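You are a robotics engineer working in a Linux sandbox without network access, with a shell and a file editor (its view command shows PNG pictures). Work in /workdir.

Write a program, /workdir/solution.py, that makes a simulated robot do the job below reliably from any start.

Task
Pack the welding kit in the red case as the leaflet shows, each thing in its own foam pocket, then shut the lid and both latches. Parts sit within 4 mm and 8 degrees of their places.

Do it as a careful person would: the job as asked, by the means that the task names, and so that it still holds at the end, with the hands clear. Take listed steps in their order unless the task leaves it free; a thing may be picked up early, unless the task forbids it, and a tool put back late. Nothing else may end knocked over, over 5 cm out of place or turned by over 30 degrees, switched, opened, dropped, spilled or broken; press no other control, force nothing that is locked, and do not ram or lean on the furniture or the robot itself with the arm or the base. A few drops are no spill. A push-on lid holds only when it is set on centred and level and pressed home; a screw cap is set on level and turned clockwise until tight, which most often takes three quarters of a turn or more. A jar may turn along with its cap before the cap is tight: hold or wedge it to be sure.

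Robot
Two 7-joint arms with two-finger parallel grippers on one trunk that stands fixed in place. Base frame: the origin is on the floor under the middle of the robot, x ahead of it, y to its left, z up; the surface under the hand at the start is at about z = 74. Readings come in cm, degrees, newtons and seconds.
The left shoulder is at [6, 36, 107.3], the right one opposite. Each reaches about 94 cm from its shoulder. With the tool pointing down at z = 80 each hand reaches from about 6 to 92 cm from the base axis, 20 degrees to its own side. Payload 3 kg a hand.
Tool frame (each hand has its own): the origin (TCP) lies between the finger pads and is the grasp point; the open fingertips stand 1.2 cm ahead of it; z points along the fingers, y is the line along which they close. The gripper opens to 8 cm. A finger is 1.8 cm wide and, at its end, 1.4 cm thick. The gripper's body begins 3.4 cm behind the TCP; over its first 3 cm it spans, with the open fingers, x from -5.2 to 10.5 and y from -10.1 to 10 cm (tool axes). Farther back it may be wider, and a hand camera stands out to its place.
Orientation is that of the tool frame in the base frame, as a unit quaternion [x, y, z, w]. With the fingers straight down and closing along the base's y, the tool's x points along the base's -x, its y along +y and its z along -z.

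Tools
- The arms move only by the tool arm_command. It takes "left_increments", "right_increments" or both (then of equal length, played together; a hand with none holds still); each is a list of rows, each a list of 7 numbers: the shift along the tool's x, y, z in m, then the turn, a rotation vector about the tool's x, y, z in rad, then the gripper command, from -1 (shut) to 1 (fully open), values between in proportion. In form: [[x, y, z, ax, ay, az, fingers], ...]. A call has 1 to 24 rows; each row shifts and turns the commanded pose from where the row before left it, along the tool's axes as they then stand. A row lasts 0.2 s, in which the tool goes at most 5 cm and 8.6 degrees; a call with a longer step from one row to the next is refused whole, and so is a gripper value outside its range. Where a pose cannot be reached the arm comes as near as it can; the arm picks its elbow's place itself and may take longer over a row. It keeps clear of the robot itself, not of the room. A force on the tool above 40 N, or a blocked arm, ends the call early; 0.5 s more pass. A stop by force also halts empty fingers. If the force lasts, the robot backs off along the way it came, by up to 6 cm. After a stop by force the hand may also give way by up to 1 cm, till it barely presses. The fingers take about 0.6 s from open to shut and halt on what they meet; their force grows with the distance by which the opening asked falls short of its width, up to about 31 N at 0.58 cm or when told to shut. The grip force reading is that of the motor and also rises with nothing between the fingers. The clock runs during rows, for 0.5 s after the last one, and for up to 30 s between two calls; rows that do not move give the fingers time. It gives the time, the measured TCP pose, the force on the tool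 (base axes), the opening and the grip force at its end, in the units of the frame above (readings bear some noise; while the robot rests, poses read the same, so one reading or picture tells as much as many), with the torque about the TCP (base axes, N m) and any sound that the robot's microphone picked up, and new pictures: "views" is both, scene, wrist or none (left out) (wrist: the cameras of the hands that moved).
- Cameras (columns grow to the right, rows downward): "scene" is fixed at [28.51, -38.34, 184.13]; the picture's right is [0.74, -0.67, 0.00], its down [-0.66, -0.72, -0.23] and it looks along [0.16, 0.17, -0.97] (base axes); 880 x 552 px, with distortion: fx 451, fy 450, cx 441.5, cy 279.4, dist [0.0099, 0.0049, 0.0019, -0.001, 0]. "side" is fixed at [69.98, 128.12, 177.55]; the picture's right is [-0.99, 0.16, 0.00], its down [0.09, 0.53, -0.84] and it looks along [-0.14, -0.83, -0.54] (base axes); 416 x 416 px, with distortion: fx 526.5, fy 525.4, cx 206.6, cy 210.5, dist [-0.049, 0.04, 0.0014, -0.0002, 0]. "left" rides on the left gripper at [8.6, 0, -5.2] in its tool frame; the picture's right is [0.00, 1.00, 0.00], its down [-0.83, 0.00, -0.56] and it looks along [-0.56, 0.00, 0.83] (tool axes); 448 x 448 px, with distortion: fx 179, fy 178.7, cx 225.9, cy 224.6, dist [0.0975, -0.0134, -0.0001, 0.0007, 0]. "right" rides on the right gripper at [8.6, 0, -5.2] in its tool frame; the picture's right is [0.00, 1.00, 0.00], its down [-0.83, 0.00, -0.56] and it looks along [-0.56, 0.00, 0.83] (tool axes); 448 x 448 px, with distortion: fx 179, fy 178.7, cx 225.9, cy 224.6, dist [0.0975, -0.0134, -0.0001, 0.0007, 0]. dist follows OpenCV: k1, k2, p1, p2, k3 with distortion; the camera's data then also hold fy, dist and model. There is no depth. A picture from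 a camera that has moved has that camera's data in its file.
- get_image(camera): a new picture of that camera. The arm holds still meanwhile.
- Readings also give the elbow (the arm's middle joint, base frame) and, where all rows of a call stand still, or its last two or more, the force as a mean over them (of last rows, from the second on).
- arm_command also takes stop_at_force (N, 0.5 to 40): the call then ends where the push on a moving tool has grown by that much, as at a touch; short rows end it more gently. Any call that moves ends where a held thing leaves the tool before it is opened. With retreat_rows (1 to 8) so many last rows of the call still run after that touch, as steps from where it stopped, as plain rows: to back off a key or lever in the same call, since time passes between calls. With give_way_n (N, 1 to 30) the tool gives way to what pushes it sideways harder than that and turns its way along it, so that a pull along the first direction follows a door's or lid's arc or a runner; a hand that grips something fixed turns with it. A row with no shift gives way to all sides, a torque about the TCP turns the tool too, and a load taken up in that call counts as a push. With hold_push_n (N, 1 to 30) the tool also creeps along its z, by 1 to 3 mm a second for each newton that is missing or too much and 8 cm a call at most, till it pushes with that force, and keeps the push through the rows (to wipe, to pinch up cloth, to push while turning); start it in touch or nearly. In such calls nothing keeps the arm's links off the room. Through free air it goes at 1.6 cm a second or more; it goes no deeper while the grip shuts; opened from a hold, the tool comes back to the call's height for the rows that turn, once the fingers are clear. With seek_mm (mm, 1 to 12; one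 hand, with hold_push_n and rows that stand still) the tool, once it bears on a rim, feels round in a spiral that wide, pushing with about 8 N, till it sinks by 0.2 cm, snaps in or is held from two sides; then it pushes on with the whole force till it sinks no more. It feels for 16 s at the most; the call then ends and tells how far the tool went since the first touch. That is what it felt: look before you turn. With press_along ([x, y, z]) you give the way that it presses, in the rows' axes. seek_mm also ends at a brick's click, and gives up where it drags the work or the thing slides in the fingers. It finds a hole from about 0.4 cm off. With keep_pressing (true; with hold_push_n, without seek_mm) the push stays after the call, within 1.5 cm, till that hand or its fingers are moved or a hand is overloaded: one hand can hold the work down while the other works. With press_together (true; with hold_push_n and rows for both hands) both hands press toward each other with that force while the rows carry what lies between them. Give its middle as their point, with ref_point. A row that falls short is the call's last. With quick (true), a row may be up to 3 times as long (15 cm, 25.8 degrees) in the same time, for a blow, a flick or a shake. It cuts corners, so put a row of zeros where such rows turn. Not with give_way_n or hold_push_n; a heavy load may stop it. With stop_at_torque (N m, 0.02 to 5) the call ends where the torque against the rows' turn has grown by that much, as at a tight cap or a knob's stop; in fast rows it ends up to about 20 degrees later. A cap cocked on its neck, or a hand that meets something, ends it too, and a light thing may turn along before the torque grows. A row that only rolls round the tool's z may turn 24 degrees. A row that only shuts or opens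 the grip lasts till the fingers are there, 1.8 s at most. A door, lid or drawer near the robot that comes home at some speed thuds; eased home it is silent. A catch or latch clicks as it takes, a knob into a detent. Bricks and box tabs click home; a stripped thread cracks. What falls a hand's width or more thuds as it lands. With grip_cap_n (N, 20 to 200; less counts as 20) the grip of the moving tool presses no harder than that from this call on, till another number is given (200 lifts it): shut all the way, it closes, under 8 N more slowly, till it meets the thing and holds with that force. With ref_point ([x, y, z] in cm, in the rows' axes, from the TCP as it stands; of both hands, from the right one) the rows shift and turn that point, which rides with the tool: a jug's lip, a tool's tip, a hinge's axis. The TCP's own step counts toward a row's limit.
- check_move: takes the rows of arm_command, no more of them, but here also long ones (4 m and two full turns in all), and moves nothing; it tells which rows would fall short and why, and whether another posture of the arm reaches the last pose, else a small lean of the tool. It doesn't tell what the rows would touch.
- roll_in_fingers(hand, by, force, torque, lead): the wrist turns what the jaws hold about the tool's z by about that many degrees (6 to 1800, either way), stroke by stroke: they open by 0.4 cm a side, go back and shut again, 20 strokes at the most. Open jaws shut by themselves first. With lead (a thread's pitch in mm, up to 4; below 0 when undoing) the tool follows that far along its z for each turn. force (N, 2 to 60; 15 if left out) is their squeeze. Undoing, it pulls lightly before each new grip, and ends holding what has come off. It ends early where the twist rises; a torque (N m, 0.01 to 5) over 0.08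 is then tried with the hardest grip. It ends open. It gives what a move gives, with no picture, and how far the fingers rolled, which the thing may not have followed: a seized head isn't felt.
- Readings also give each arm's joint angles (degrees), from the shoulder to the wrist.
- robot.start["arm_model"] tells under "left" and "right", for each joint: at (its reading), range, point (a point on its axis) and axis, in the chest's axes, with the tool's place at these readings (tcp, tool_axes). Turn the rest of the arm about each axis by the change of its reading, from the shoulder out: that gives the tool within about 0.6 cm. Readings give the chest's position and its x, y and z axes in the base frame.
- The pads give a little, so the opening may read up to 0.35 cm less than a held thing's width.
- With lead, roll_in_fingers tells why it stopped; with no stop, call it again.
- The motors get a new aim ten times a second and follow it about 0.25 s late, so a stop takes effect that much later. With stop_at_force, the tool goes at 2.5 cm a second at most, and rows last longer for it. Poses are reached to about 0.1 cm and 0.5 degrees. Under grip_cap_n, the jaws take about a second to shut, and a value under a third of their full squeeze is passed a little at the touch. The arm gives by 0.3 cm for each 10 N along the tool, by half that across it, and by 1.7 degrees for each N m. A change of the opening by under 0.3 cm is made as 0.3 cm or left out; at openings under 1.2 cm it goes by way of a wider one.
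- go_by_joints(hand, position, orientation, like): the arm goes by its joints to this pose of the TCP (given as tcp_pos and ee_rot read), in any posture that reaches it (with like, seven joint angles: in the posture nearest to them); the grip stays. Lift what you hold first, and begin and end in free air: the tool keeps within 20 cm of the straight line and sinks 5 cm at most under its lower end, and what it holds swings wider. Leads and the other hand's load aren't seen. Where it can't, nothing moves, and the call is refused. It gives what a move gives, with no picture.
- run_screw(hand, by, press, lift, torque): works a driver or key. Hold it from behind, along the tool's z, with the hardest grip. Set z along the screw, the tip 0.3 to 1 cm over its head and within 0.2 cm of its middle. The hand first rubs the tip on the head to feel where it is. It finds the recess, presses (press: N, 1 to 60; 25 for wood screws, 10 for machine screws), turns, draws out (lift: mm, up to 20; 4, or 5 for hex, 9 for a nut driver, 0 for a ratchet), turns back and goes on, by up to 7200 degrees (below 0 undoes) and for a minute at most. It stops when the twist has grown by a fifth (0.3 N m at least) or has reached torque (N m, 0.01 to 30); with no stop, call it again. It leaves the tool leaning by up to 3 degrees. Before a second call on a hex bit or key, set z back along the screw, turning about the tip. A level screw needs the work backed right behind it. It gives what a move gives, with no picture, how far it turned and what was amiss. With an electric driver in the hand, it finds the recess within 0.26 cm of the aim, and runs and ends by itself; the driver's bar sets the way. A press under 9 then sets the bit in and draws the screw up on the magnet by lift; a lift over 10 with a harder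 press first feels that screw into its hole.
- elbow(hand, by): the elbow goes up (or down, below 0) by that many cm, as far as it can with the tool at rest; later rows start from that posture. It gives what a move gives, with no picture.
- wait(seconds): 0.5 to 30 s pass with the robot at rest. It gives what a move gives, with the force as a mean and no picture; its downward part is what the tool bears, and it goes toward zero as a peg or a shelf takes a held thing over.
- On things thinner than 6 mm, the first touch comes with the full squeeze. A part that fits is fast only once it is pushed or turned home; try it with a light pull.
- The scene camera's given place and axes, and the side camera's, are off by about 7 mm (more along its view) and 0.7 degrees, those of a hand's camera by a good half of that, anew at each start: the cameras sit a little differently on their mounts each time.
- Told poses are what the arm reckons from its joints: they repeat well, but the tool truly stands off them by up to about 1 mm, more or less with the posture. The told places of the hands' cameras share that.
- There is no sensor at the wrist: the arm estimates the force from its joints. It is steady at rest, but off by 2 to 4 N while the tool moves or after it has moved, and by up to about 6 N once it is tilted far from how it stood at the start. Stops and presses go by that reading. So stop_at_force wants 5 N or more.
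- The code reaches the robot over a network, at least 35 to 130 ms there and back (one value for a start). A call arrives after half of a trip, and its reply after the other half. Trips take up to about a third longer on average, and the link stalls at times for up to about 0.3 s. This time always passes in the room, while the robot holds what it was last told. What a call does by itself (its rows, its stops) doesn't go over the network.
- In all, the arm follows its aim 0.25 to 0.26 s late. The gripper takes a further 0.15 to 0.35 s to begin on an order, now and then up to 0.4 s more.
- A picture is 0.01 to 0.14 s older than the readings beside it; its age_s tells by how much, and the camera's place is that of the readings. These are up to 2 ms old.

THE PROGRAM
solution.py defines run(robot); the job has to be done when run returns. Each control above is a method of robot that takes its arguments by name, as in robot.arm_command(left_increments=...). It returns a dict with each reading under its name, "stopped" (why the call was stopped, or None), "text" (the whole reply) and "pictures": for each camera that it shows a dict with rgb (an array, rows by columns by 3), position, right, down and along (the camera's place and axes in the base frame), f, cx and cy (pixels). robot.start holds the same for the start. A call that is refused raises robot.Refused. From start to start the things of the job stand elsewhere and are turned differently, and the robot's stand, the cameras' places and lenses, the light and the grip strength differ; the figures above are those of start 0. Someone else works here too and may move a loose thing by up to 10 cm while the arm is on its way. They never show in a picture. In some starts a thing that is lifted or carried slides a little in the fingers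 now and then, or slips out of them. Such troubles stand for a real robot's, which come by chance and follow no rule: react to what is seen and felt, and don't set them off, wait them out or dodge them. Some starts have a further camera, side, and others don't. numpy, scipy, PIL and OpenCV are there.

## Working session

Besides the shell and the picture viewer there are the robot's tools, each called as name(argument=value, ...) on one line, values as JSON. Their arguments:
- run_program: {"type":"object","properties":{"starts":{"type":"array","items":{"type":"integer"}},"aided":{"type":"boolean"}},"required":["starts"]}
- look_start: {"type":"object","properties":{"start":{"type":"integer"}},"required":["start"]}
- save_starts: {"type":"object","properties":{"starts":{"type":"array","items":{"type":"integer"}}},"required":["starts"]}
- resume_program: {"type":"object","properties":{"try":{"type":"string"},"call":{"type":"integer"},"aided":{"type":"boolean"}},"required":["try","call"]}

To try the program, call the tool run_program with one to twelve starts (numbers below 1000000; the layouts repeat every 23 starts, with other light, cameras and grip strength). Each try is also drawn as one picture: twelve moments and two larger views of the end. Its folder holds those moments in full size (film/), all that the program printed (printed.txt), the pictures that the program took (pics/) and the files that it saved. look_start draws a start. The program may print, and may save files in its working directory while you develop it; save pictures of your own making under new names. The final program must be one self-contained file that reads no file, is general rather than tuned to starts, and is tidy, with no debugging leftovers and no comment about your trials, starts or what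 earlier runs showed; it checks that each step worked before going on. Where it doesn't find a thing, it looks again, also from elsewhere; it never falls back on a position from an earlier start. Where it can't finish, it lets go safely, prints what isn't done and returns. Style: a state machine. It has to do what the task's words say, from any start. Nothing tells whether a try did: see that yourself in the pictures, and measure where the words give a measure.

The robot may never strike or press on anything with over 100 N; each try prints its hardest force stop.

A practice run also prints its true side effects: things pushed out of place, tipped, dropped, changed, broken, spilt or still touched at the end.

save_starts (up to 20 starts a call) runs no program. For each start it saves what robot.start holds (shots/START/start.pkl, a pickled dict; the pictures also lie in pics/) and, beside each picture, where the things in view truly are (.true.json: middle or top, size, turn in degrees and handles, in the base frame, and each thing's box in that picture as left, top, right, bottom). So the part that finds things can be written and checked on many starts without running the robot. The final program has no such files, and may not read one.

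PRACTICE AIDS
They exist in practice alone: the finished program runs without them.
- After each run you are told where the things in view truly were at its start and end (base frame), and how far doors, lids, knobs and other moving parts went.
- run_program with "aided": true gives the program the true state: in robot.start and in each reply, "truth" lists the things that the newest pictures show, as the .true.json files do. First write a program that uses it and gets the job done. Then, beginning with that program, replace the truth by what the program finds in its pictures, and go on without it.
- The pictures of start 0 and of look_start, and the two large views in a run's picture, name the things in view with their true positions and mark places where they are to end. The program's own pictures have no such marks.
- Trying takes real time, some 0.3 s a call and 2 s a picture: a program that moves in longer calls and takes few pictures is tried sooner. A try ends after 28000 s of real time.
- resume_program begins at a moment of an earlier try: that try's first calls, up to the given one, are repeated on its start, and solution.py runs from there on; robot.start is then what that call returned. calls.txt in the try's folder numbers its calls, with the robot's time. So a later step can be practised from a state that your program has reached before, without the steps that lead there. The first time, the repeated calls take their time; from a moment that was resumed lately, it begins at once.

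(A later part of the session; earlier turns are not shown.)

```bash
cd /workdir; cat src/f_plan.py
```

```text
# ---------------------------------------------------------------------------- planning

TILTS = (0, -8, 8, -15, 15, -22, 22, -28, 28, -34, 34, -40, 40, 46, 52, 58)
BODY_CORNERS, FINGER_CORNERS = cloud(BODIES["right"], 20), cloud(fingers(0), 20)


@dataclass(eq=False)
class Grasp:
    """The tool's frame in a part's, before the fingers close and after. A plain one is fit for packing."""
    before: np.ndarray
    after: np.ndarray
    width: float
    span: float
    cost: float = 0.0
    lift: float = 0.5
    rise: float = 4.5
    flat: float = 0.0
    plain: bool = True

    def load(self, kind):
        return Load(kind, inverse(self.after), self.width)

    def way(self, pose):
        """The poses by which the tool leaves a part at a pose: up, then back along itself or flatter."""
        at = pose @ self.before
        lifted = shift(z=self.lift) @ at
        return [at, lifted, shift(*(-self.flat * unit(at[:2, 2]))) @ lifted @ shift(z=self.rise / at[2, 2])]


@lru_cache(None)
def tilted_tool(tilt, sink):
    """A tilted tool with its tips at height 0, centred on their lowest stretch; and how long that is."""
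    pad = np.array([(x, 0, z) for x in np.linspace(-0.9, 0.9, 19) for z in np.linspace(-1.2, FINGERTIP, 25)])
    tilted = tool((0, 0, 0)) @ spin(y=tilt)
    x, _, z = carry(tilted, pad).T
    sunk = x[z < z.min() + sink]
    return shift(-(sunk.min() + sunk.max()) / 2, 0, -z.min()) @ tilted, np.ptp(sunk)


def askew(width, sunk, skew):
    """How wide a bar is between pads so long that close askew on it."""
    return (width + sunk * abs(np.sin(np.radians(skew)))) / np.cos(np.radians(skew))


@lru_cache(None)
def grasps(kind):
    """All the ways to take a part of this kind, the best first."""
    result = []
    for grip, tilt in itertools.product(kind.grips, TILTS):
        tilted, sunk = tilted_tool(tilt, min(1.3, kind.height - grip.at[2]))
        variants = ([(0, 0, 0)] + [(skew, 0, 0) for skew in grip.skews] + [(0, lean, 0) for lean in grip.leans]
                    + [(0, 0, offset) for offset in grip.offsets])
        for skew, lean, offset in variants:
            span = askew(grip.width, sunk, skew)
            rise = max(0.0, (span / 2 + 2) * abs(np.sin(np.radians(lean))) + 0.2 - grip.at[2])
            cost = (0.08 * (abs(tilt) + abs(skew)) + 0.3 * abs(lean) + 6 * abs(offset) + 0.6 * np.hypot(*grip.at[:2])
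                    + 3 * max(0.0, grip.at[2] + 1.2 - kind.height))
            for yaw in grip.yaws if span + 0.6 < FULL_OPENING else ():
                before, after = (frame(np.add(grip.at, (0, 0, rise)), (0, 0, yaw + off))
                                 @ frame((offset, 0, 0), (lean, 0, 0)) @ tilted for off in (skew, 0))
                if not skew or distance(kind.solids, carry(before, cloud(fingers(span + 0.6), 0.5))).min() > 0.05:
                    grasp = Grasp(before, after, grip.width, span, cost + 3 * bool(yaw % 15), 1.6 if skew else 0.5,
                                  plain=abs(tilt) <= 28 and not (skew or lean or offset or yaw % 15))
                    result += [grasp] + [replace(grasp, cost=grasp.cost + 1, rise=2.3 - grasp.lift, flat=flat, plain=False)
                                         for flat in (0, 2.5) if tilt >= 15]
    return sorted(result, key=lambda grasp: grasp.cost)


@lru_cache(None)
def presses(kind):
    """All the ways to press on a part of this kind with the shut fingers."""
    result = []
    for top, yaw, tilt in itertools.product(kind.tops, range(0, 360, 15), (0, 15, 28, 40, 46, 52)):
        pose = frame(np.subtract(top, (0, 0, 0.2)), (0, 0, yaw)) @ tilted_tool(tilt, 0.05)[0]
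        result.append(Grasp(pose, pose, 0, 0, 0.08 * tilt + 0.4 * np.hypot(*top[:2]), 0.8, 0.2, tilt / 25, False))
    return result


def rests(load):
    """The ways to set a load down, the best first: a cost, how many regrasps follow, and its direction that is up.

    A bolt that is head down may be let go so far aslant that it tips onto its side.
    """
    kind = load.kind
    stances = [(sway, regrasps, side) for sway in (0, -7, 7, -14, 14, -20, 20) if abs(sway) <= kind.sway
               for side, regrasps in enumerate((0, 1, 1, 2, 2, 2))]
    sways, regrasps, sides = np.transpose(stances + [(-55, 1, -1), (55, 1, -1)] * (kind is BOLT))
    ups = Rotation.from_rotvec(np.outer(sways, (0, 1, 0)), degrees=True).apply(kind.ups[sides] @ load.pose[:3, :3].T)
    lowest = np.minimum((BODY_CORNERS @ ups.T).min(0) - 0.3, (FINGER_CORNERS @ ups.T).min(0))
    clear = (lowest > (carry(load.pose, kind.shell) @ ups.T).min(0) + 0.1) & (ups[:, 2] < -0.47) & (np.abs(ups[:, 1]) < 0.3)
    ways = zip(25 * regrasps + 0.4 * np.abs(sways), regrasps, ups @ load.pose[:3, :3])
    return sorted(itertools.compress(ways, clear), key=lambda way: way[0])


def tumbled_grasps(kind, pose, most=2, skews=(0,)):
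    """The ways to take a part that lies in any way, after which at most so many regrasps stand it up."""
    result = []
    for core in moved(pose, kind.cores):
        shell = core.shell(0.3)
        for (normal, section), sink, skew in itertools.product(core.sections(), (1.2, 0.8, 0.5, 0.3), skews):
            rise, tips = np.degrees(np.arcsin(np.clip(normal[2], -1, 1))), section[:, 2].max() - sink
            middle = section[section[:, 2] > tips].mean(0)
            for lean in {0, int(np.clip(rise, -12, 12))} if abs(rise) < (8 if skew else 20 if core.round else 46) else ():
                square = frame(middle, (0, 0, bearing(normal) - 90)) @ spin(x=lean)
                across = turned(square, (0, 0, skew))
                aligned = frame(middle, turn_between(normal, across[:3, 1])) @ shift(*-middle) @ pose
                if not kind.repeat:
                    by_ends = abs(normal @ pose[:3, 2]) > 0.5
                    aligned = aligned @ spin(z=bearing(aligned[2]) if by_ends else bearing(normal @ pose[:3, :3]) - 90)
                cost = (0.25 * abs(rise - lean) + 0.3 * abs(lean) + 0.15 * abs(skew) + 5 * (1.2 - sink)
                        + 0.6 * np.linalg.norm(middle - carry(pose, kind.middle)))
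                for tilt, offset in [*zip(TILTS, itertools.repeat(0)), *itertools.product((0, -15, 15, 28), (-0.55, 0.55))]:
                    tilted, sunk = tilted_tool(tilt, sink)
                    at = across @ shift(offset, 0, tips - middle[2]) @ tilted
                    span = askew(np.ptp(shell @ square[:3, 1]), sunk, skew)
                    if span + 0.6 < FULL_OPENING and not (skew and offset):
                        result.append(Grasp(inverse(pose) @ at, inverse(aligned) @ at, np.ptp(shell @ normal), span,
                                            cost + 0.08 * abs(tilt) + 6 * abs(offset), 1.8, plain=False))
    rooms = Arm.hand_room("right", np.array([grasp.before for grasp in result]), kind.solids,
                          [grasp.span + 0.6 for grasp in result])
    ways = [(grasp, rests(grasp.load(kind))) for grasp in itertools.compress(result, rooms > 0.05)]
    return sorted((replace(grasp, cost=grasp.cost + rest[0][0]) for grasp, rest in ways if rest and rest[0][1] <= most),
                  key=lambda grasp: grasp.cost)


def grasps_of(part, skews=(0,)):
    return tumbled_grasps(part.kind, part.pose, 2, skews) if part.fallen else grasps(part.kind)


def plain_grasps(kind):
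    return [grasp for grasp in grasps(kind) if grasp.plain]


def held(load):
    """The grasp in which a load is."""
    return Grasp(inverse(load.pose), inverse(load.pose), load.width, load.width)


@dataclass(frozen=True)
class LidHold:
    """An arm holds the lid by a latch's lip, with a tilt that changes from low to open.

    The flap folds as the lid is raised and unfolds as it is lowered, so that it twists less in the fingers.
    """
    arm: Arm
    latch: float
    tilts: tuple
    low: float
    FOLD, UPRIGHT = 35, 12

    def pose(self, case, angle, fold=0.0):
        at = carry(lid_frame(angle) @ flap_frame(self.latch, fold), (-3.7, 0, -0.7))
        return case @ tool(at) @ spin(y=np.interp(angle, (self.low + 30, LID_OPEN), self.tilts))

    def swing(self, start, end, fold, step=2.5):
        """The lid's angles and the flap's folds on the way from start to end."""
        angles = np.linspace(start, end, int(abs(end - start) / step) + 2)
        return list(zip(angles, np.clip(fold + angles - start, 0, self.FOLD)))

    def unfolding(self, case):
        """The poses through which the shut fingertips stand the open lid's flap upright."""
        hinge = (lid_frame(LID_OPEN) @ flap_frame(self.latch, 0))[:3, 3]
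        arc = [carry(spin(y=angle), (-4.4, 0, 0)) - (0, 0, 1) for angle in np.linspace(10, 83, 8)]
        return [case @ tool(hinge + corner) @ spin(y=self.tilts[1]) @ shift(0.9, 0, -FINGERTIP)
                for corner in [(-5.2, 0, 7), (-5.2, 0, 0), *arc, (-3, 0, 7)]]

    @property
    def firm(self):
        return abs(self.arm.width - 3.0) < 0.4


@dataclass
class Pick:
    """A planned pick. With a pull, the shut fingers only press on the part and draw it that far."""
    arm: Arm
    part: Part
    grasp: Grasp
    opening: float
    hold: LidHold = None
    direct: bool = False
    pull: np.ndarray = None


class Router:
    """Finds the postures through which an arm can swing, as it is now, without touching."""

    LEVERS = np.array([1.1, 1.1, 0.9, 0.8, 0.35, 0.35, 0.18])
    WANTED, LEAST = 0.9, 0.45

    def __init__(self, arm, solids, hazard, chance):
        self.arm, self.solids, self.hazard, self.chance = arm, solids, hazard, chance

    def room(self, angles, enough=1.2):
        arm = self.arm
        return arm.room_in(np.array(angles), self.solids, max(arm.opening, arm.width), arm.load, enough)

    def lengths(self, a, b):
        return np.linalg.norm((a - b) * self.LEVERS, axis=-1)

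    def route(self, goal):
        """The stops on the way to the goal, as poses and postures."""
        (end,), (reachable,) = self.arm.postures([goal])
        reachable = reachable and self.room([end])[0] > -0.1
        path = reachable and self.connect(self.arm.angles, end)
        for height in (11, 24) if self.arm.load else (24,):
            if reachable and not path:
                out, back = self.escape(self.arm.angles, height), self.escape(end, height)
                middle = self.connect(out[-1], back[-1])
                path = middle and self.shorten(out[:-1] + middle + back[-2::-1])
        if not path:
            raise NoWay(f"the {self.arm.side} arm has no clear way")
        legs = [np.abs(b - a).max() / 25 if self.arm.load else self.lengths(a, b) / 45 for a, b in zip(path, path[1:])]
        stops = np.vstack([np.linspace(a, b, 2 + int(count))[1:] for a, b, count in zip(path, path[1:], legs)])
        return list(zip([*self.arm.chain(stops)[2][:-1], goal], stops))

    def clear(self, a, b, rooms, wanted):
        """Whether a leg keeps the wanted room, or near its ends about the rooms that they have."""
        gone = np.linspace(0, self.lengths(a, b), 3 + int(self.lengths(a, b) / 1.2))
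        needed = [np.maximum(room - 0.15, np.minimum(0.1, room - 0.15 + 0.1 * way))
                  for room, way in zip(rooms, (gone, gone[::-1]))]
        return (self.room(np.linspace(a, b, len(gone))) >= np.minimum(wanted, np.min(needed, 0))).all()

    def vias(self, ends):
        """Poses above and behind the ends of a way and, for a load, on the level round about."""
        vias = [pose @ shift(z=-back) for pose in ends for back in (7, 15)]
        vias += [shift(*(-back * unit(pose[:2, 2])), up) @ pose for pose in ends for back, up in ((4, 0), (8, 2), (14, 7))]
        for pose, facing, up, back in itertools.product(ends, ends, (4, 10, 20), (0, 14)):
            vias.append(shift(*(pose[:3, 3] - facing[:3, 3] + (-back, 0, up))) @ facing)
        if self.arm.load:
            start, end = (ends @ self.arm.load.pose)[:, :3, 3]
            spots = plane_points(shift(*end[:2]), *[np.arange(-64, 65, 8)] * 2, max(start[2], end[2])).reshape(-1, 3)
            detours = cdist(spots, [start, end]).sum(1) - np.linalg.norm(end - start)
            for spot in spots[(detours < 22) & (self.hazard(spots) < 2)]:
                vias += [shift(*(spot - start)) @ ends[0], shift(*(spot - end)) @ ends[1]]
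        return vias

    def costs(self, nodes):
        """The cost of each leg: its length and, for a load, the harm that a fall on it would do."""
        costs = self.lengths(nodes[:, None], nodes) + 4
        if self.arm.load:
            a, b = np.triu_indices(len(nodes), 1)
            ways = np.linspace(nodes[a], nodes[b], 6).reshape(-1, 7)
            places = (self.arm.chain(ways)[2] @ self.arm.load.pose)[:, :3, 3].reshape(6, -1, 3)
            harm = self.hazard((places[1:] + places[:-1]) / 2) * np.linalg.norm(np.diff(places, axis=0), axis=-1)
            costs[a, b] = costs[b, a] = costs[a, b] + harm.sum(0)
        return costs

    def connect(self, start, end):
        """The cheapest clear path from one posture to another; legs are checked as they are needed."""
        angles, reachable = self.arm.postures(self.vias(self.arm.chain(np.array([start, end]))[2]))
        nodes = np.vstack([start, end, angles[reachable & (self.room(angles) > 0.5)]])
        rooms, costs, checked = self.room(nodes), self.costs(nodes), set()
        for _ in range(150 + len(nodes)):
            before, path = dijkstra(costs, indices=1, return_predecessors=True)[1], [0]
            if before[0] < 0:
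                break
            while path[-1] != 1:
                path.append(before[path[-1]])
            for a, b in set(zip(path, path[1:])) - checked:
                if not self.clear(nodes[a], nodes[b], rooms[[a, b]], self.WANTED):
                    costs[a, b] = costs[b, a] = 0
                    break
                checked.add((a, b))
            else:
                return list(nodes[path])
        return None

    def random_steps(self, angles):
        """For each posture a short step of the joints that shifts and turns the tool about a few axes."""
        shape = (len(angles), 6)
        twists = self.chance.uniform(-1, 1, shape) * (self.chance.random(shape) < 0.55) * (3.5, 3.5, 3.5, 6, 6, 10)
        return (twists[:, None] @ np.linalg.pinv(self.arm.slopes(angles)[1], 0.02))[:, 0]

    def escape(self, start, height):
        """Short steps from a posture out into the open: through roomy ones, upward, and away from those tried."""
        arm = self.arm
        nodes, parents, rooms, tried = start[None], [0], self.room([start]), np.zeros((0, 7))
        heights, crowding = arm.chain(nodes)[2][:, 2, 3], np.zeros(1)

        def nearness(a, b):
            return np.exp(-(self.lengths(a[:, None], b) / 3) ** 2).sum(1)

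        for _ in range(300):
            order = np.argsort(0.12 * crowding - np.minimum(rooms, 1.4) - 0.2 * heights)
            if heights[order[0]] > max(heights[0] + height / 3, BENCH_HEIGHT + height) and rooms[order[0]] > 1.3:
                break
            sources = np.resize(order[:3], 45)
            steps = self.random_steps(nodes[sources])
< truncated lines 291-393 >
...np.inf)
                heights[untried] = height
                untried &= np.isinf(costs)
        costs += self.jitter(len(seats)) + [0.004 * apart(seat, tool(seat[:3, 3]))[1] for seat in seats]
        return [(costs[row].min(), shift(z=heights[row][costs[row].argmin()]) @ turns[costs[row].argmin()])
                for row in same.reshape(len(options), -1)]

    def pickups(self, arm, kind, options, pose, solids):
        """For each grasp: the cost of taking a part at a pose with it, and how wide to open for that."""
        ways = np.array([grasp.way(pose) for grasp in options])
        ways = np.concatenate([ways, (ways[:, 1:2] + ways[:, 2:]) / 2], 1)
        spans, margins = np.array([(grasp.span, 0.1 if grasp.plain else 0.03) for grasp in options]).T
        costs, openings = np.full(len(ways), np.inf), np.zeros(len(ways))
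        free = np.clip(kind.skin.clearance(solids, pose[None], 1)[0] - 0.05, -0.3, 0.2)
        needed = (-np.inf if has_fallen(pose) else free, free, free, free)
        for play in (1.2, 0.6):
            chosen = np.flatnonzero(np.isinf(costs) & (spans + play <= FULL_OPENING))
            least = np.full(len(ways), 0.4)
            for stage, extra in enumerate((0, 0, 0.5, 0)):
                rooms = arm.room(ways[chosen, stage], solids, spans[chosen] + play, enough=0.4 + extra)
                carried = ways[chosen, stage] @ np.reshape([inverse(options[k].after) for k in chosen], (-1, 4, 4))
                least[chosen] = np.minimum(least[chosen], rooms - extra)
                chosen = chosen[(rooms > margins[chosen]) & (kind.skin.clearance(solids, carried, 0.3) > needed[stage])]
            costs[chosen] = [options[k].cost + 8 * (0.4 - least[k]) + 2 * (1.2 - play) for k in chosen]
            openings[chosen] = spans[chosen] + play
        for k in np.flatnonzero(np.isfinite(costs)):
            at = ways[k, 0]
            costs[k] += 0.004 * apart(at, tool(at[:3, 3]))[1] + 0.04 * np.linalg.norm(at[:3, 3] - arm.shoulder)
        return costs + self.jitter(len(ways)), openings

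    def picks(self, part, options, holds, pose=None):
        """The ways to take a part with these grasps while the lid is held so, each with its cost."""
        result = []
        for hold in filter(None, holds) if self.scene.behind_lid(part) else holds:
            for arm in [self.other(hold.arm)] if hold else self.arms:
                solids, enough = self.obstacles(arm, hold, part), len(result) + 30
                for batch in (options[first:first + 800] for first in range(0, len(options), 800)):
                    if len(result) < enough:
                        costs, openings = self.pickups(arm, part.kind, batch, part.pose if pose is None else pose, solids)
                        result += [(costs[k], Pick(arm, part, batch[k], openings[k], hold))
                                   for k in np.flatnonzero(np.isfinite(costs))]
        return sorted(result, key=lambda way: way[0])

    def direct_pick(self, part, pocket):
        """The best pick after which the part can go straight into its pocket."""
        ways, totals = self.picks(part, plain_grasps(part.kind), [None]), []
        for arm in self.arms:
            own = [(cost, pick) for cost, pick in ways if pick.arm is arm]
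            if own:
                packings = self.insertions(arm, [pick.grasp for _, pick in own], pocket)
                totals += [(cost + more, pick) for (cost, pick), (more, _) in zip(own, packings) if np.isfinite(more)]
        return replace(min(totals, key=lambda way: way[0])[1], direct=True) if totals else None

    def holds(self, hold):
        """The lid as it is now, left open, and held by any other arm."""
        others = [other for other in self.lid_holds() if not hold or other.arm is not hold.arm]
        return [hold] + [None] * bool(hold) + others

    def staged_pick(self, part, holds, skews=(0,)):
        """The best pick after which the part can be set down where it is easy to take."""
        ways = self.picks(part, grasps_of(part, skews), holds)
        ways.sort(key=lambda way: way[0] + 3 * (way[1].hold is not holds[0]))
        for _, pick in ways[:3] + ways[3::len(ways) // 4 + 1]:
            if self.resting_place(pick.arm, pick.grasp.load(part.kind), part.pose, pick.hold, part) is not None:
                return pick
        return None

    def pull(self, part, holds):
        """The shortest way to draw a part along the bench to where it can be picked."""
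        kind = part.kind
        starts = self.picks(part, presses(kind), holds) if kind.tops else []
        options = list({pick.grasp: None for _, pick in starts})
        around = self.scene.fixtures(LID_OPEN)[1:] + self.scene.things(part)
        for length in (4, 7, 10) if starts else ():
            ways = []
            for yaw in kind.pulls:
                step = (part.pose @ spin(z=yaw))[:3, 0] * length
                poses = np.array([shift(*step * share) @ part.pose for share in np.linspace(0, 1, length + 1)])
                rooms = kind.skin.clearance(around, poses, 0.5)
                if rooms.min() > rooms[0] - 0.1 and self.scene.on_bench(poses[-1]):
                    ends = {(pick.arm, pick.hold, pick.grasp): cost
                            for cost, pick in self.picks(part, options, holds, poses[-1])}
                    drags = [(cost + ends[pick.arm, pick.hold, pick.grasp], pick) for cost, pick in starts
                             if (pick.arm, pick.hold, pick.grasp) in ends]
                    after = drags and self.picks(part, grasps(kind), holds, poses[-1])
                    if len(after) > 3:
                        cost, pick = min(drags, key=lambda way: way[0])
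                        ways.append((cost + 2 * after[3][0], replace(pick, opening=0, pull=step)))
            if ways:
                return min(ways, key=lambda way: way[0])[1]
        return None

    def pick(self, part, pocket, hold=None):
        """The best way to get a part: straight into its pocket, else by a resting place, else by a pull."""
        if part.fallen:
            return self.staged_pick(part, self.holds(hold)) or self.staged_pick(part, self.holds(hold), (-35, -20, 20, 35))
        return (self.direct_pick(part, pocket) or self.staged_pick(part, self.holds(hold))
                or self.pull(part, self.holds(hold)))

    def fetch(self, hold):
        """While the lid is held low: a pick of any part that cannot be taken with the lid open."""
        parts = [part for part in self.scene.loose if part.kind.grips and not part.staged
                 and carry(inverse(self.scene.case), part.pose[:3, 3])[0] > HINGE[0]]
        parts.sort(key=lambda part: (not part.views, KIT.index(part.kind)))
        return next(filter(None, (self.staged_pick(part, [hold]) for part in parts
                                  if not self.picks(part, grasps_of(part), [None]))), None)

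    def clear_up(self, part, hold):
        """A pick that takes a near neighbour of a part away."""
        gaps = {other: distance(other.solids, carry(part.pose, part.kind.shell)).min()
                for other in self.scene.loose if other is not part and other.kind.grips}
        near = sorted((other for other in gaps if gaps[other] < 5), key=gaps.get)
        return next(filter(None, (self.staged_pick(other, self.holds(hold)) for other in near)), None)

    def spots(self, arm, load, up, near, hold=None, without=None):
        """Frames on the bench in which the load can be let go with its direction up turned up, the best first."""
        scene, kind = self.scene, load.kind
        spots = plane_points(scene.bench, np.arange(-18, 25, 2.0), np.arange(-42, 48, 2.0), -FOAM_HEIGHT).reshape(-1, 3)
        things = scene.fixtures(LID_OPEN)[1:] + scene.things(without)
        spots = spots[distance(things, spots + (0, 0, 1.5)) > 3]
        turns = np.array([spin(z=yaw) @ kind.laid(np.eye(4), up) for yaw in range(0, 360, 15 if kind.repeat else 45)])
        poses = (np.array([shift(x, y) for x, y, _ in spots]).reshape(-1, 1, 4, 4) @ turns).reshape(-1, 4, 4)
        bounds = moved(scene.bench, [box(-40, -20.6, -60, 150, -5, 5), box(10, 48, -27, 27, -5, 5),
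                                     box(-40, 48, 46, 90, -5, 5)])
        rooms = Skin(cloud(kind.solids, 1.5), 3).clearance(things + bounds, poses, 4 if up[2] > 0.99 else 7)
        costs = (0.04 * np.linalg.norm((poses - near)[:, :3, 3], axis=1) - rooms + self.jitter(len(poses))
                 + 0.2 * np.maximum(carry(inverse(scene.bench), poses[:, :3, 3])[:, 0] - 13, 0))
        poses = poses[[k for k in np.argsort(costs) if rooms[k] > 1.0]]
        solids = self.obstacles(arm, hold, without)
        for first in range(0, len(poses), 200):
            batch = poses[first:first + 200]
            batch = batch[arm.room(batch @ inverse(load.pose), solids, load.width + 1.2) > 0.1]
            yield from (pose for pose in batch[::len(batch) // 5 + 1]
                        if np.isfinite(self.pickups(arm, kind, [held(load)], pose, solids)[0][0]))

    def resting_place(self, arm, load, near, hold=None, without=None):
        """A frame in which the load can be let go, to be packed from there or else turned further upright."""
        kind, later = load.kind, self.scene.fixtures(LID_OPEN) + self.scene.things(without)
        for _, regrasps, up in rests(load)[:1]:
            if regrasps:
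                next_grasps = dict.fromkeys(self.arms, tumbled_grasps(
                    kind, kind.settled(kind.laid(np.eye(4), up)), regrasps - 1)[:100])
            else:
                pocket = next(pocket for pocket in self.scene.empty_pockets() if pocket.kind is kind)
                options = plain_grasps(kind)
                packings = {hand: self.insertions(hand, options, pocket, 0.12, without) for hand in self.arms}
                next_grasps = {hand: [grasp for grasp, (cost, _) in zip(options, packings[hand]) if np.isfinite(cost)]
                               for hand in self.arms}
            for pose in self.spots(arm, load, up, near, hold, without):
                if any(np.isfinite(self.pickups(hand, kind, choice, kind.settled(pose), later)[0]).sum() > 1
                       for hand, choice in next_grasps.items() if choice):
                    return pose
        return None

    def any_place(self, arm):
        """A frame in which an arm can let go of its load, whatever is to follow."""
        for _, _, up in rests(arm.load):
            for pose in self.spots(arm, arm.load, up, arm.pose):
                return pose
        raise NoWay(f"there is no place to set the {arm.load.kind.name} down")

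    def lid_holds(self, lows=(12, 20, 30)):
        """For each arm that can, its best way of taking the lid down to one of these angles."""
        scene, holds = self.scene, []
        for arm in self.arms:
            choices = itertools.product(lows, LATCHES, (0, -15, 15, 30), (-10, -25, -40, -55))
            others = scene.things() + self.other(arm).solids(self.other(arm).parking)
            for low, latch, *tilts in sorted(choices, key=lambda c: (
                    2 * c[0] - 1.5 * c[1] * np.sign(arm.shoulder[1]) + 0.4 * abs(c[2]) + 0.2 * abs(c[3]))):
                hold = LidHold(arm, latch, tuple(tilts), low)
                stages = hold.swing(LID_OPEN, low, 0, 25) + hold.swing(low, LID_OPEN, 0, 25)[1:]
                poses = [hold.pose(scene.case, *stage) for stage in stages]
                around = [poses[end] @ shift(z=-4) for end in (0, -1)] + (hold.unfolding(scene.case) if low else [])
                if arm.postures(poses + around)[1].all() and all(
                        arm.room(pose, scene.fixtures(angle, []) + others, 5)[0] > 0.3
                        for pose, (angle, _) in zip(poses, stages)):
                    holds.append(hold)
                    break
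        return holds

    def shutting_hold(self):
        holds = self.lid_holds((0,))
        if not holds:
            raise NoWay("no arm can take the lid all the way down")
        return holds[int(self.whim) % len(holds)]

    def touch(self, pocket):
        """An arm, a pose and an opening with which the fingertips rest on top of a packed part, if there are any."""
        kind, seat = pocket.kind, level(self.scene.case, FOAM_TOP) @ self.scene.packed[pocket]
        grip = kind.grips[0]
        top, opening = kind.tops[0] if kind.tops else (0, 0, kind.height), max(0.0, grip.width - 2)
        poses = np.array([seat @ frame(top, (0, 0, yaw)) @ tilted_tool(tilt, 0.05)[0]
                          for tilt in TILTS[:9] for yaw in grip.yaws])
        ways = []
        for arm in self.arms:
            solids = self.obstacles(arm, None, pocket)
            good = np.all([arm.room(shift(z=up) @ poses, solids, opening) > 0.05 for up in (0, 4)], axis=0)
            ways += [(slant(pose) + 0.1 * apart(pose, arm.aim)[0], arm, pose) for pose in poses[good]]
        return (*min(ways, key=lambda way: way[0])[1:], opening) if ways else None

    def latch_push(self, latch):
        """An arm and the poses through which its shut fingertips fold a latch down.

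        The fingers lean back as they must. Near its shoulder an arm also leans them aside and bends its elbow fully.
        """
        corners = np.array([(x, y, FINGERTIP) for x in (-0.9, 0.9) for y in (-1.4, 1.4)])
        angles, leans = np.array([-50, *range(-10, 91, 10)]), np.array([-15, -9, -4, 3, 10, 18, 26, 34])

        def pose(angle, hand):
            tips = carry(hand, corners)
            lead = tips @ (1, 0, -1)
            point = np.add((-12.9, latch, 3.1), carry(spin(y=-angle), (-2.8, 0, 0.15)))
            return self.scene.case @ shift(*(point - tips[lead > lead.max() - 0.1].mean(0))) @ hand

        for aside, excess in ((0, 0), (14, 0), (21, 0), (27, 0), (27, 2.5), (27, 4), (21, 6)):
            ways = []
            for arm, yaw, side in itertools.product(self.arms, (0, 180, -15, 15, 165, 195), {aside, -aside}):
                hand = tool((0, 0, 0), yaw, (side, 0, 0))
                poses = np.array([pose(angle, spin(y=lean) @ hand) for angle in angles for lean in leans])
                solids = self.scene.fixtures(0, []) + self.other(arm).solids(self.other(arm).parking)
                postures, good = arm.postures(poses, excess * (np.arange(len(poses)) >= len(leans))[:, None])
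                good = (good & (arm.room_in(postures, solids, 0) > 0.05)).reshape(-1, len(leans))
                good &= leans < 87 - angles[:, None]
                chosen = good.argmax(1) + len(leans) * np.arange(len(angles))
                if good.any(1).all() and np.abs(np.diff(postures[chosen], axis=0)).max() < 45:
                    cost = leans[good.argmax(1)].max() + abs((yaw + 90) % 180 - 90) + 0.01 * yaw + 9 * self.jitter(1)[0]
                    ways.append((cost, arm, list(poses[chosen])))
            if ways:
                return min(ways, key=lambda way: way[0])[1:]
        raise NoWay("no arm reaches the latch")
```

```bash
cd /workdir; cat src/e_scene.py; cat src/d_arm.py
```

```text
# ---------------------------------------------------------------------------- what is known

def has_fallen(pose):
    """Whether a part in this frame does anything but stand on the bench."""
    return bool(pose[2, 2] < 0.999 or pose[2, 3] > BENCH_HEIGHT + 0.3)


@dataclass(eq=False)
class Part:
    """A thing that lies loose, and the views in which it was last seen from near by.

    It is staged if a hand left it there, and elusive if it did not show from where the fingers hover over it.
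    """
    kind: Kind
    pose: np.ndarray
    views: tuple = ()
    staged: bool = False
    elusive: bool = False

    @property
    def solids(self):
        return moved(self.pose, self.kind.solids)

    @property
    def middle(self):
        return carry(self.pose, self.kind.middle)

    @property
    def fallen(self):
        return has_fallen(self.pose)

    def resembles(self, other):
        far, angle = apart(self.pose, other.pose)
        return self.kind is other.kind and far < 0.6 and (angle < 10 or not self.kind.repeat)


class Scene:
    """The case with its lid, the furniture round it, and the things that are loose or packed."""

    def __init__(self, case):
        self.case = self.bench = case
        self.lid = LID_OPEN
        self.folds = dict.fromkeys(LATCHES, 0.0)
        self.loose = []
        self.packed = {}
        self.mistakes = []

    def fixtures(self, lid=None, flaps=LATCHES):
        lid = moved(lid_frame(self.lid if lid is None else lid),
                    LID + [FLAP.moved(flap_frame(latch, self.folds[latch])) for latch in flaps])
        return moved(self.bench, [BENCH] + FURNITURE) + moved(self.case, [FOAM] + TRAY + lid)

    def things(self, without=None):
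        """The loose and the packed things, leaving out one part or pocket."""
        packed = [moved(self.case @ pose, pocket.kind.solids)
                  for pocket, pose in self.packed.items() if pocket is not without]
        return sum([part.solids for part in self.loose if part is not without] + packed, [])

    def behind_lid(self, part):
        x, y, _ = carry(inverse(self.case), part.pose[:3, 3])
        return bool(x > 12 and abs(y) < 16)

    def on_bench(self, pose, margin=2.6):
        x, y, _ = carry(inverse(self.bench), pose[:3, 3])
        return -21.6 + margin < x < 47.6 - margin and y > -45.7 + margin

    def hazard(self, points):
        """How bad it would be if a part fell from each of these points."""
        x, y, z = np.moveaxis(carry(inverse(self.bench), points), -1, 0)
        below = points * (1, 1, 0) + (0, 0, BENCH_HEIGHT + 1.5)
        return (4 * (distance(moved(self.case, [FOAM]), below) < 2) + 20 * ((x < -19) | (y < -43))
                + 0.5 * np.maximum(z - 5, 0) + 2 * sum(distance(part.solids, below) < 2.5 for part in self.loose))

    def empty_pockets(self):
        return [pocket for pocket in POCKETS if pocket not in self.packed]

    def missing(self, kind):
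        """How many parts of a kind are neither packed nor found."""
        wanted = sum(pocket.kind is kind for pocket in self.empty_pockets()) if kind.pockets else 1
        return wanted - sum(part.kind is kind for part in self.loose)

    def forget(self, part):
        self.loose.remove(part)
        self.mistakes.append(part)

    def confirm(self, part, kind, pose, views):
        """Takes over what a near look has shown. Another part that was taken for this one is forgotten."""
        part.kind, part.pose, part.views = kind, pose, views
        if self.missing(kind) < 0:
            others = [other for other in self.loose if other.kind is kind and other is not part]
            self.loose.remove(others[0] if others else part)

    def fit_case(self, views, reaches, arm=None, solids=()):
        """Fits the case's frame to the mouths of the empty pockets, and with it the mount of an arm's camera."""
        mouths = joined([pocket.edges for pocket in self.empty_pockets()])
        doubt = (1, 1, 0.003, 0.02, 0.02, 2) if arm else (1, 1, 0.08, 0.08, 0.08, 2)
        return fit(views, lambda eye: mouths, level(self.case, FOAM_TOP), doubt, reaches,
                   moved(self.case, TRAY) + list(solids) + self.things(), arm=arm)

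    def fit_full_case(self, views, reaches, solids=()):
        """Fits the case's frame to the parts that are packed."""
        def edges(eye):
            return joined([carry_edges(pose, pocket.kind.edges(carry(inverse(pose), eye)))
                           for pocket, pose in self.packed.items()])

        return fit(views, edges, level(self.case, FOAM_TOP), (1, 1, 0.003, 0.02, 0.02, 2), reaches,
                   moved(self.case, TRAY + [SUNK_FOAM]) + list(solids))

    def follow_case(self, view, solids=()):
        """Fits the case's frame anew, near where it was or else where its rim shows. Gives the fit if it is good."""
        known = self.case
        ways = [(self.fit_case, 0.6)] * bool(self.empty_pockets()) + [(self.fit_full_case, 0.37)] * bool(self.packed)
        for moved_far in (False, True):
            self.case = spot_case(view) if moved_far else known
            for (way, bar), reaches in itertools.product(ways, ((3, 2, 1.5, 1.5), (9, 6, 4, 3, 2, 1.5))):
                found = way([view], reaches, solids=solids)
                if found.agreement > bar + 0.1 * moved_far and found.count > 35:
                    self.case = found.pose
                    return found
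        self.case = known
        return None

    def shows_lid_shut(self, view):
        points = plane_points(self.case, np.arange(-9, 10), np.arange(-16, 17), 4.8)
        return redness(view.sample(view.project(points)))[view.sees(points)].mean() > 0.5

    def fit_packed(self, views, pocket):
        return fit(views, pocket.kind.edges, self.case @ self.packed[pocket], (0.05, 0.05, 0.3, 2, 2, 1), (5, 3, 2, 1.5),
                   self.things(pocket) + moved(self.case, TRAY + [SUNK_FOAM]))

    def identify(self, views, part):
        """A part's kind, which is changed only if another one clearly fits better, and its best fit."""
        poses = [part.pose @ spin(z=turn) for turn in ((0, 90, 180, 270) if part.kind is TAPE else (0,))]
        if part.kind is MARKER:
            other_way, cap = part.pose @ shift(y=-3.2) @ spin(z=180), np.linspace((0, 2.3, 1.2), (0, 4.5, 1.2), 6)
            solids = self.fixtures()[1:] + self.things(part)
            if views[-1].light(carry(other_way, cap), solids) < 0.8 * views[-1].light(carry(part.pose, cap), solids):
                poses = [other_way]
        fits = []
        for search, reaches in ((0.8, (6, 4, 2.5, 1.5)), (0, (2, 1.5)), (2, (3, 2, 1.5))):
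            if not any(found.agreement > 0.68 for _, found in fits):
                fits += [(kind, self.fit_part(views, Part(kind, pose), reaches, part, search))
                         for kind in (DIES if part.kind in DIES else [part.kind]) for pose in poses]
        kind, found = max(fits, key=lambda item: item[1].agreement + 0.05 * (item[0] is part.kind))
        return kind if found.agreement > 0.6 else part.kind, found

    def fit_part(self, views, part, reaches, without=None, search=0.0):
        """Fits a part that stands on the bench, after a search that far round its supposed place."""
        kind, pose = part.kind, part.pose
        doubt = (0.5, 0.5, 0.05 if len(views) > 1 else 0.01, 0.05, 0.05, 8 if kind.repeat else 0.01)
        views = [view for view in views if np.linalg.norm(view.eye - pose[:3, 3]) < 30 + kind.radius]
        solids = self.fixtures()[1:] + self.things(without or part)
        if search:
            pose, score = max((slide(views, kind.edges, spun, search, solids)
                               for spun in [turned(pose, (0, 0, yaw)) for yaw in ((0, -7, 7) if kind.repeat else (0,))]),
                              key=lambda result: result[1])
            if score < 0.12:
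                return Fit(pose)
        return fit(views, kind.edges, pose, doubt, (12, 9, *reaches) if kind is WELDER else reaches, solids)

    def supports(self):
        """What a part may have fallen on. The foam is left low, as a part may have sunk into a pocket."""
        fixtures = [solid for solid in self.fixtures() if solid.colour != "foam"]
        return fixtures + self.things() + moved(self.case, [POCKET_FLOOR])

    def fit_tumbled(self, views, kind, pose, doubt=(0.4, 0.4, 0.4, 8, 8, 8)):
        """Fits a part that may lie in any way."""
        solids = [solid for solid in self.supports()[1:] if solid.distance(pose[:3, 3]) < 12]
        centred = fit(views, lambda eye: carry_edges(shift(*-kind.middle), kind.edges(eye + kind.middle, True)),
                      pose @ shift(*kind.middle), doubt, np.geomspace(min(1.5 * kind.size, 9), 1.5, 4), solids)
        return replace(centred, pose=centred.pose @ shift(*-kind.middle))

    def find_tumbled(self, views, kind, place, reach):
        """The fits of a part that lies in any way, about so near to a place."""
        solids, tried, fits = self.supports(), [], []
        for pose in EdgeGrid(views, kind, place, reach).guesses(solids):
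            near = [other for other in tried if np.linalg.norm((other - pose) @ (*kind.middle, 1)) < 1.2]
            angles = [apart(other, pose)[1] if kind.repeat else np.linalg.norm(turn_between(other[:3, 2], pose[:3, 2]))
                      for other in near]
            fresh = len(near) < 36 / reach and min(angles, default=180) > 13
            if fresh and distance(solids, carry(pose, kind.shell)).min() > -0.8:
                tried.append(pose)
                fits.append(self.fit_tumbled(views, kind, pose))
            if len(tried) > 5 * reach + 10:
                break
        return [found for found in fits if -0.4 < distance(solids, carry(found.pose, kind.shell)).min() < 1.8
                and distance(moved(self.case, KEEPERS), carry(found.pose, kind.middle)) > 0.9]

    def suspects(self, views, kind, place):
        """The likeliest fits of a part that has fallen at a place, then those farther round it."""
        def off(found):
            return np.hypot(*(carry(found.pose, kind.middle) - place)[:2])

        for tiles in ([(0, 0, 0)], [*12 * circle(4), *17 * circle(8)[1::2]]):
            fits = [found for tile in tiles for found in self.find_tumbled(views, kind, place + tile, 6)]
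            fits = sorted((found for found in fits if found.agreement > 0.35),
                          key=lambda found: found.merit(0.2 + 0.012 * off(found)))
            for _ in range(3):
                if fits:
                    yield fits[-1]
                    fits = [found for found in fits if np.linalg.norm((found.pose - fits[-1].pose) @ (*kind.middle, 1)) > 2]

    def settle(self, views, kind, pose):
        """The frame of a fallen part, set right onto the bench if it rests there alone."""
        if kind is MARKER:
            pose = pose @ frame(kind.middle, (0, bearing(pose[2, [2, 0]]), 0)) @ shift(*-kind.middle)
        rest = kind.settled(pose)
        alone = distance(self.supports()[1:], carry(rest, kind.shell)).min() > 0.2
        if abs((rest - pose)[2] @ (*kind.middle, 1)) > 0.4 or apart(rest, pose)[1] > (30 if alone else 5):
            return pose
        return self.fit_tumbled(views, kind, rest, (0.4, 0.4, 0.003, 0.02, 0.02, 8)).pose

    def take_in(self, part):
        """Takes note of a part that was traced. It may happen to sit in an empty pocket as it should."""
        for pocket in self.empty_pockets():
            local, period = inverse(self.case @ pocket.pose) @ part.pose, part.kind.repeat or 1
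            seat = spin(z=period * round(heading(local) / period))
            if pocket.kind is part.kind and apart(local, seat)[0] < 0.3 and apart(local, seat)[1] < 5:
                self.packed[pocket] = pocket.pose @ seat
                return
        self.loose.append(part if part.fallen else replace(part, views=(), staged=False))

    def detect(self, views):
        """Looks in the views for the things that are missing, the plainest first."""
        solids = moved(self.bench, FURNITURE) + moved(self.case, TRAY + moved(lid_frame(self.lid), LID))
        tops = {}
        for group in ([WELDER], [BLOCK], [TAPE], [FOOT], [KEY], [MARKER], [COUPLER], DIES, [BOLT]):
            wanted, finds = sum(self.missing(kind) for kind in group), []
            if not wanted or not views:
                continue
            focus = group[0].focus
            top = tops[focus] = tops.get(focus) or TopView(views, self.bench, focus, solids)
            low = top.points[top.seen] * (1, 1, 0) + (0, 0, BENCH_HEIGHT + 1.5)
            free = top.seen.copy()
            free[top.seen] = distance(moved(self.case, [FOAM]) + self.things(), low) > 0.8
            for kind in group:
                for pose in top.guesses(kind, free, 3 + wanted * (3 if kind is BOLT else 1)):
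                    found = self.fit_part(views, Part(kind, pose), (4, 3, 2, 1.5), search=1.8)
                    finds.append((found.agreement * found.count / (found.count + 20), Part(kind, found.pose)))
            settled = []
            for score, part in sorted(finds, key=lambda find: -find[0]):
                mistaken = any(part.resembles(other) for other in self.mistakes)
                taken = any(apart(part.pose, other.pose)[0] < part.kind.radius for other in settled)
                room = part.kind.skin.clearance(self.fixtures()[1:], part.pose[None], 1)[0]
                fits_there = room > (0.3 if part.kind is BOLT else -0.25) and self.on_bench(part.pose, 0.3)
                if score > 0.4 and fits_there and not mistaken and not taken:
                    if group is DIES and self.missing(part.kind) <= 0:
                        kind, found = self.identify(views, part)
                        part = Part(kind, found.pose)
                    settled.append(part)
                    if self.missing(part.kind) > 0:
                        self.loose.append(part)


# ---------------------------------------------------------------------------- the arms

class Setback(Exception):
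    """A step did not work out as planned."""


class NoWay(Setback):
    """No move could be planned."""


@dataclass
class Load:
    """A part in the fingers: its frame in the tool's, its width, and how well the camera saw it there."""
    kind: Kind
    pose: np.ndarray
    width: float
    agreement: float = 0.0


class Arm:
    """One arm: its readings, its kinematics with the elbow up, and its moves."""

    BODY = {side: Skin(cloud(body, 1.1), 3.5) for side, body in BODIES.items()}
    FINGER = Skin(cloud(FINGER, 0.4), 1.2)
    ELBOW_PLAY = np.array([0.5, 0.5, 1, 1, 1, 1.5, 1.5, 1.5, 1.5, 1.5, 1])
    CENTRING = np.array([0, 0, 1.0, 0, 0.15, 0, 0])
    JOINT_MARGINS = np.array([[10, -10], [8, -8], [20, -20], [30, -3], [20, -20], [8, -8], [10, -10]])

    def __init__(self, robot, side):
        self.robot, self.side = robot, side
        model = robot.start["arm_model"][side]
        chest = frame(robot.start["chest position"])
        chest[:3, :3] = np.transpose(robot.start["chest axes"])
        self.rest_angles = np.array(model["at"], float)
        self.limits = np.array(model["range"], float) + self.JOINT_MARGINS
        self.pivots = carry(chest, model["point"])
        self.axes = unit(np.array(model["axis"]) @ chest[:3, :3].T)
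        self.shoulder, self.sense = self.pivots[0], np.sign(self.axes[0, 2])
        self.column = disc(11, -35, 8).moved(frame(self.shoulder))
        self.parking = tool(self.shoulder + (32, 0, 20))
        self.sounds = ""
        self.read(robot.start)
        self.camera = inverse(self.pose) @ camera_frame(robot.start["pictures"][side])
        self.mount = np.eye(4)
        self.load = None
        self.rest_pose = self.aim = self.pose
        self.opening = min(self.width, FULL_OPENING)

    def read(self, reply):
        self.reply = reply
        self.pose = frame(reply[self.side + "_tcp_pos"],
                          Rotation.from_quat(reply[self.side + "_ee_rot"]).as_rotvec(degrees=True))
        self.width = reply[self.side + "_width"]
        self.angles = np.array(reply[self.side + "_joint angles"], float)
        self.sounds += "".join(line for line in reply["text"].splitlines() if "heard" in line)

    def make_way(self, y):
        """Moves the parking place out on the arm's own side, if it lies within 27 cm of that y."""
        side = np.sign(self.shoulder[1])
        out = max(0.0, 27 - side * (self.shoulder[1] - y))
        self.parking = tool(self.shoulder + (32 - 0.4 * out, side * out, 20))

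    @property
    def holds_load(self):
        return self.width > self.load.width - min(0.8, 0.6 * self.load.width)

    # Kinematics

    def chain(self, angles):
        """The joints' points and axes and the tool's pose, for each row of joint angles."""
        motion = np.tile(np.eye(4), (len(angles), 1, 1))
        pivots, axes = [], []
        for pivot, axis, change in zip(self.pivots, self.axes, np.radians(angles - self.rest_angles).T):
            pivots.append(motion[:, :3, :3] @ pivot + motion[:, :3, 3])
            axes.append(motion[:, :3, :3] @ axis)
            step = np.tile(np.eye(4), (len(angles), 1, 1))
            step[:, :3, :3] = Rotation.from_rotvec(change[:, None] * axis).as_matrix()
            step[:, :3, 3] = pivot - step[:, :3, :3] @ pivot
            motion = motion @ step
        return np.stack(pivots, 1), np.stack(axes, 1), motion @ self.rest_pose

    def slopes(self, angles):
        """The tool's pose, and how each joint shifts it (in units of 30 cm) and turns it."""
        pivots, axes, poses = self.chain(angles)
        return poses, np.concatenate([np.cross(axes, poses[:, None, :3, 3] - pivots) / 30, axes], 2)

    def postures(self, poses, excess=0.0):
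        """The joint angles for each pose, and whether they are well in range, or at most so many degrees out."""
        poses = np.array(poses)
        wrists = poses[:, :3, 3] - 21 * poses[:, :3, 2] - self.shoulder
        yaw = np.degrees(np.arctan2(-poses[:, 0, 1] - poses[:, 1, 0], poses[:, 1, 1] - poses[:, 0, 0]))
        middle, angles = self.limits[6].mean(), np.tile([0.0, 0, 0, 125, 0, 55, 0], (len(poses), 1))
        angles[:, 0] = self.sense * bearing(wrists.T)
        angles[:, 6] = self.sense * (bearing(wrists.T) - yaw)
        for pull in np.geomspace(0.3, 3e-4, 14):
            reached, slopes = self.slopes(angles)
            twist = Rotation.from_matrix(poses[:, :3, :3] @ reached[:, :3, :3].transpose(0, 2, 1)).as_rotvec()
            miss = np.c_[(poses - reached)[:, :3, 3] / 30, twist]
            change = np.linalg.solve(slopes @ slopes.transpose(0, 2, 1) + pull * np.diag(self.CENTRING + 0.02),
                                     slopes @ miss[..., None] - pull * (self.CENTRING * np.radians(angles))[..., None])
            angles += np.degrees(np.clip(change[..., 0], -0.5, 0.5))
        angles[:, 6] = middle + (angles[:, 6] - middle + 180) % 360 - 180
        return angles, self.in_range(angles, excess) & (np.abs(miss).max(1) < 0.002)

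    def in_range(self, angles, excess=0.0):
        return ((angles >= self.limits[:, 0] - excess) & (angles <= self.limits[:, 1] + excess)).all(1)

    def links(self, angles):
        """Balls that cover the links: their middles for each row of joint angles, and their radii."""
        pivots, axes, _ = self.chain(angles)
        wrist, inward, back = pivots[:, 5], axes[:, 5] * self.sense, unit(pivots[:, 3] - pivots[:, 5])
        back = axes[:, 4] * np.sign((axes[:, 4] * back).sum(1, keepdims=True))
        balls = [(wrist + along * back + aside * inward, radius) for along, aside, radius in (
            (0, 1, 5.5), (0, 7.5, 5.8), (7, 7.5, 5.5), (14, 5, 6.5), (21, 1.5, 7), (29, 0, 7), (36, 0, 7.5))]
        balls += [(pivots[:, 3] + aside * axes[:, 3], 7.5) for aside in (-5, 5)]
        balls += [(pivots[:, 2], 7.5), ((pivots[:, 2] + pivots[:, 0]) / 2, 7)]
        return np.stack([middle for middle, _ in balls], 1), np.array([radius for _, radius in balls])

    @classmethod
    def hand_room(cls, side, poses, solids, opening, load=None, enough=1.5):
        """How much room the hand of a side has to spare at each pose; below zero if it touches."""
        aside = np.zeros_like(poses)
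        aside[:, :3, 3] = poses[:, :3, 1] * np.reshape(opening, (-1, 1)) / 2
        skins = [(poses, cls.BODY[side], 0.3), (poses + aside, cls.FINGER, 0),
                 ((poses - aside) @ spin(z=180), cls.FINGER, 0)]
        spare = np.full(len(poses), float(enough))
        for at, skin, pad in skins + ([(poses @ load.pose, load.kind.skin, 0)] if load else []):
            free = spare > -0.5
            spare[free] = np.minimum(spare[free], skin.clearance(solids, at[free], enough + pad) - pad)
        return spare

    def link_room(self, angles, solids):
        middles, radii = self.links(angles)
        return (distance(solids, middles) - radii - self.ELBOW_PLAY).min(1)

    def room_in(self, angles, solids, opening, load=None, enough=1.5):
        """How much room the whole arm has to spare in each posture."""
        return np.minimum(self.link_room(angles, solids),
                          self.hand_room(self.side, self.chain(angles)[2], solids + [self.column], opening, load, enough))

    def room(self, poses, solids, opening, load=None, enough=1.5):
        """How much room the whole arm has to spare at each pose; below zero where it cannot reach."""
        poses = np.reshape(poses, (-1, 4, 4))
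        spare = self.hand_room(self.side, poses, solids + [self.column], opening, load, enough)
        free = spare > -0.3
        if free.any():
            angles, reachable = self.postures(poses[free])
            spare[free] = np.where(reachable, np.minimum(spare[free], self.link_room(angles, solids)), -1)
        return spare

    def solids(self, pose=None):
        """The arm as an obstacle, where it is or with its tool at a pose."""
        angles = self.angles[None] if pose is None else self.postures([pose])[0]
        (middles,), radii = self.links(angles)
        balls = [*zip(middles, radii), *((self.shoulder + aside * self.chain(angles)[1][0, 1], 7.7) for aside in (-6, 6))]
        hand = BODIES[self.side] + fingers(self.width)
        hand += moved(self.load.pose, self.load.kind.solids) if self.load else []
        return (moved(self.pose if pose is None else pose, hand) + [self.column]
                + [disc(radius + 1, -radius, radius).moved(frame(middle)) for middle, radius in balls])

    # Moves

    def command(self, rows, **options):
        self.read(self.robot.arm_command(**{self.side + "_increments": rows}, **options))
        return self.reply["stopped"]

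    def row(self, step=np.eye(4), opening=None):
        fingers_at = 2 * (self.opening if opening is None else opening) / FULL_OPENING - 1
        return [*map(float, step[:3, 3] / 100), *map(float, np.radians(turn_of(step))), float(np.clip(fingers_at, -1, 1))]

    def travel(self, *goals, step=2.0, turn=4.0, **options):
        """Goes straight through the poses, in rows of at most step and turn. Tells whether it was stopped."""
        poses = [self.aim]
        for goal in goals:
            start, change = poses[-1], inverse(poses[-1]) @ goal
            count = max(1, int(np.ceil(max(np.divide(apart(start, goal), (step, turn))) - 1e-6)))
            poses += [start @ frame(change[:3, 3] * share, turn_of(change) * share)
                      for share in np.arange(1, count + 1) / count]
        rows = [self.row(inverse(a) @ b) for a, b in zip(poses, poses[1:])]
        for first in range(0, len(rows), 24):
            if self.command(rows[first:first + 24], **options):
                self.aim = self.pose
                return True
        self.aim = poses[-1]
        return False

    def move(self, *goals, **options):
        """Goes straight through the poses, where nothing should be in the way."""
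        self.travel(*goals, **options)
        self.check_arrival()

    def glide(self, pose, angles):
        """Goes slowly, in rows, along the way that the joints would take to a pose in a posture."""
        self.move(*self.chain(np.linspace(self.angles, angles, 5))[2][1:-1], pose, step=1.6, turn=5)

    def swing(self, pose, angles):
        """Goes to a pose in a posture: by the joints, unless there is a load or the robot refuses that."""
        if self.load:
            self.glide(pose, angles)
            if np.abs(self.angles - angles).max() < 4:
                return
        try:
            self.read(self.robot.go_by_joints(hand=self.side, position=pose[:3, 3].tolist(), like=angles.tolist(),
                                              orientation=Rotation.from_matrix(pose[:3, :3]).as_quat().tolist()))
            self.aim = pose
        except self.robot.Refused:
            self.glide(pose, angles)
        self.check_arrival()

    def check_arrival(self):
        far, angle = apart(self.pose, self.aim)
        if self.load and not self.holds_load:
            raise Setback(f"the {self.load.kind.name} has slipped out of the fingers")
        if self.reply["stopped"] or far > 1.0 or angle > 4:
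            self.aim = self.pose
            raise Setback(f"the {self.side} arm did not get through ({self.reply['stopped'] or 'out of reach'})")

    def grip(self, opening, squeeze=200, gently=False):
        """Sets the fingers. Gently, they close in short steps, so that what lies askew between them can line up."""
        stops = np.arange(self.opening - 0.4, max(opening, 1.2), -0.4) if gently else ()
        self.opening = float(np.clip(opening, 0, FULL_OPENING))
        self.command([self.row(opening=stop) for stop in stops] + [self.row()] * 4, grip_cap_n=squeeze)

    def release(self, gap):
        self.grip(self.load.width + gap + 0.2)
        self.load = None

    def lay_down(self):
        """Lowers the load onto whatever is under it and lets go."""
        self.travel(shift(z=BENCH_HEIGHT - self.aim[2, 3]) @ self.aim, step=0.3, stop_at_force=6)
        self.release(0.8)
        self.move(shift(z=5) @ self.aim, step=1)

    def look(self):
        self.command([self.row()], views="wrist")
        return View(self.reply["pictures"][self.side], self)
```

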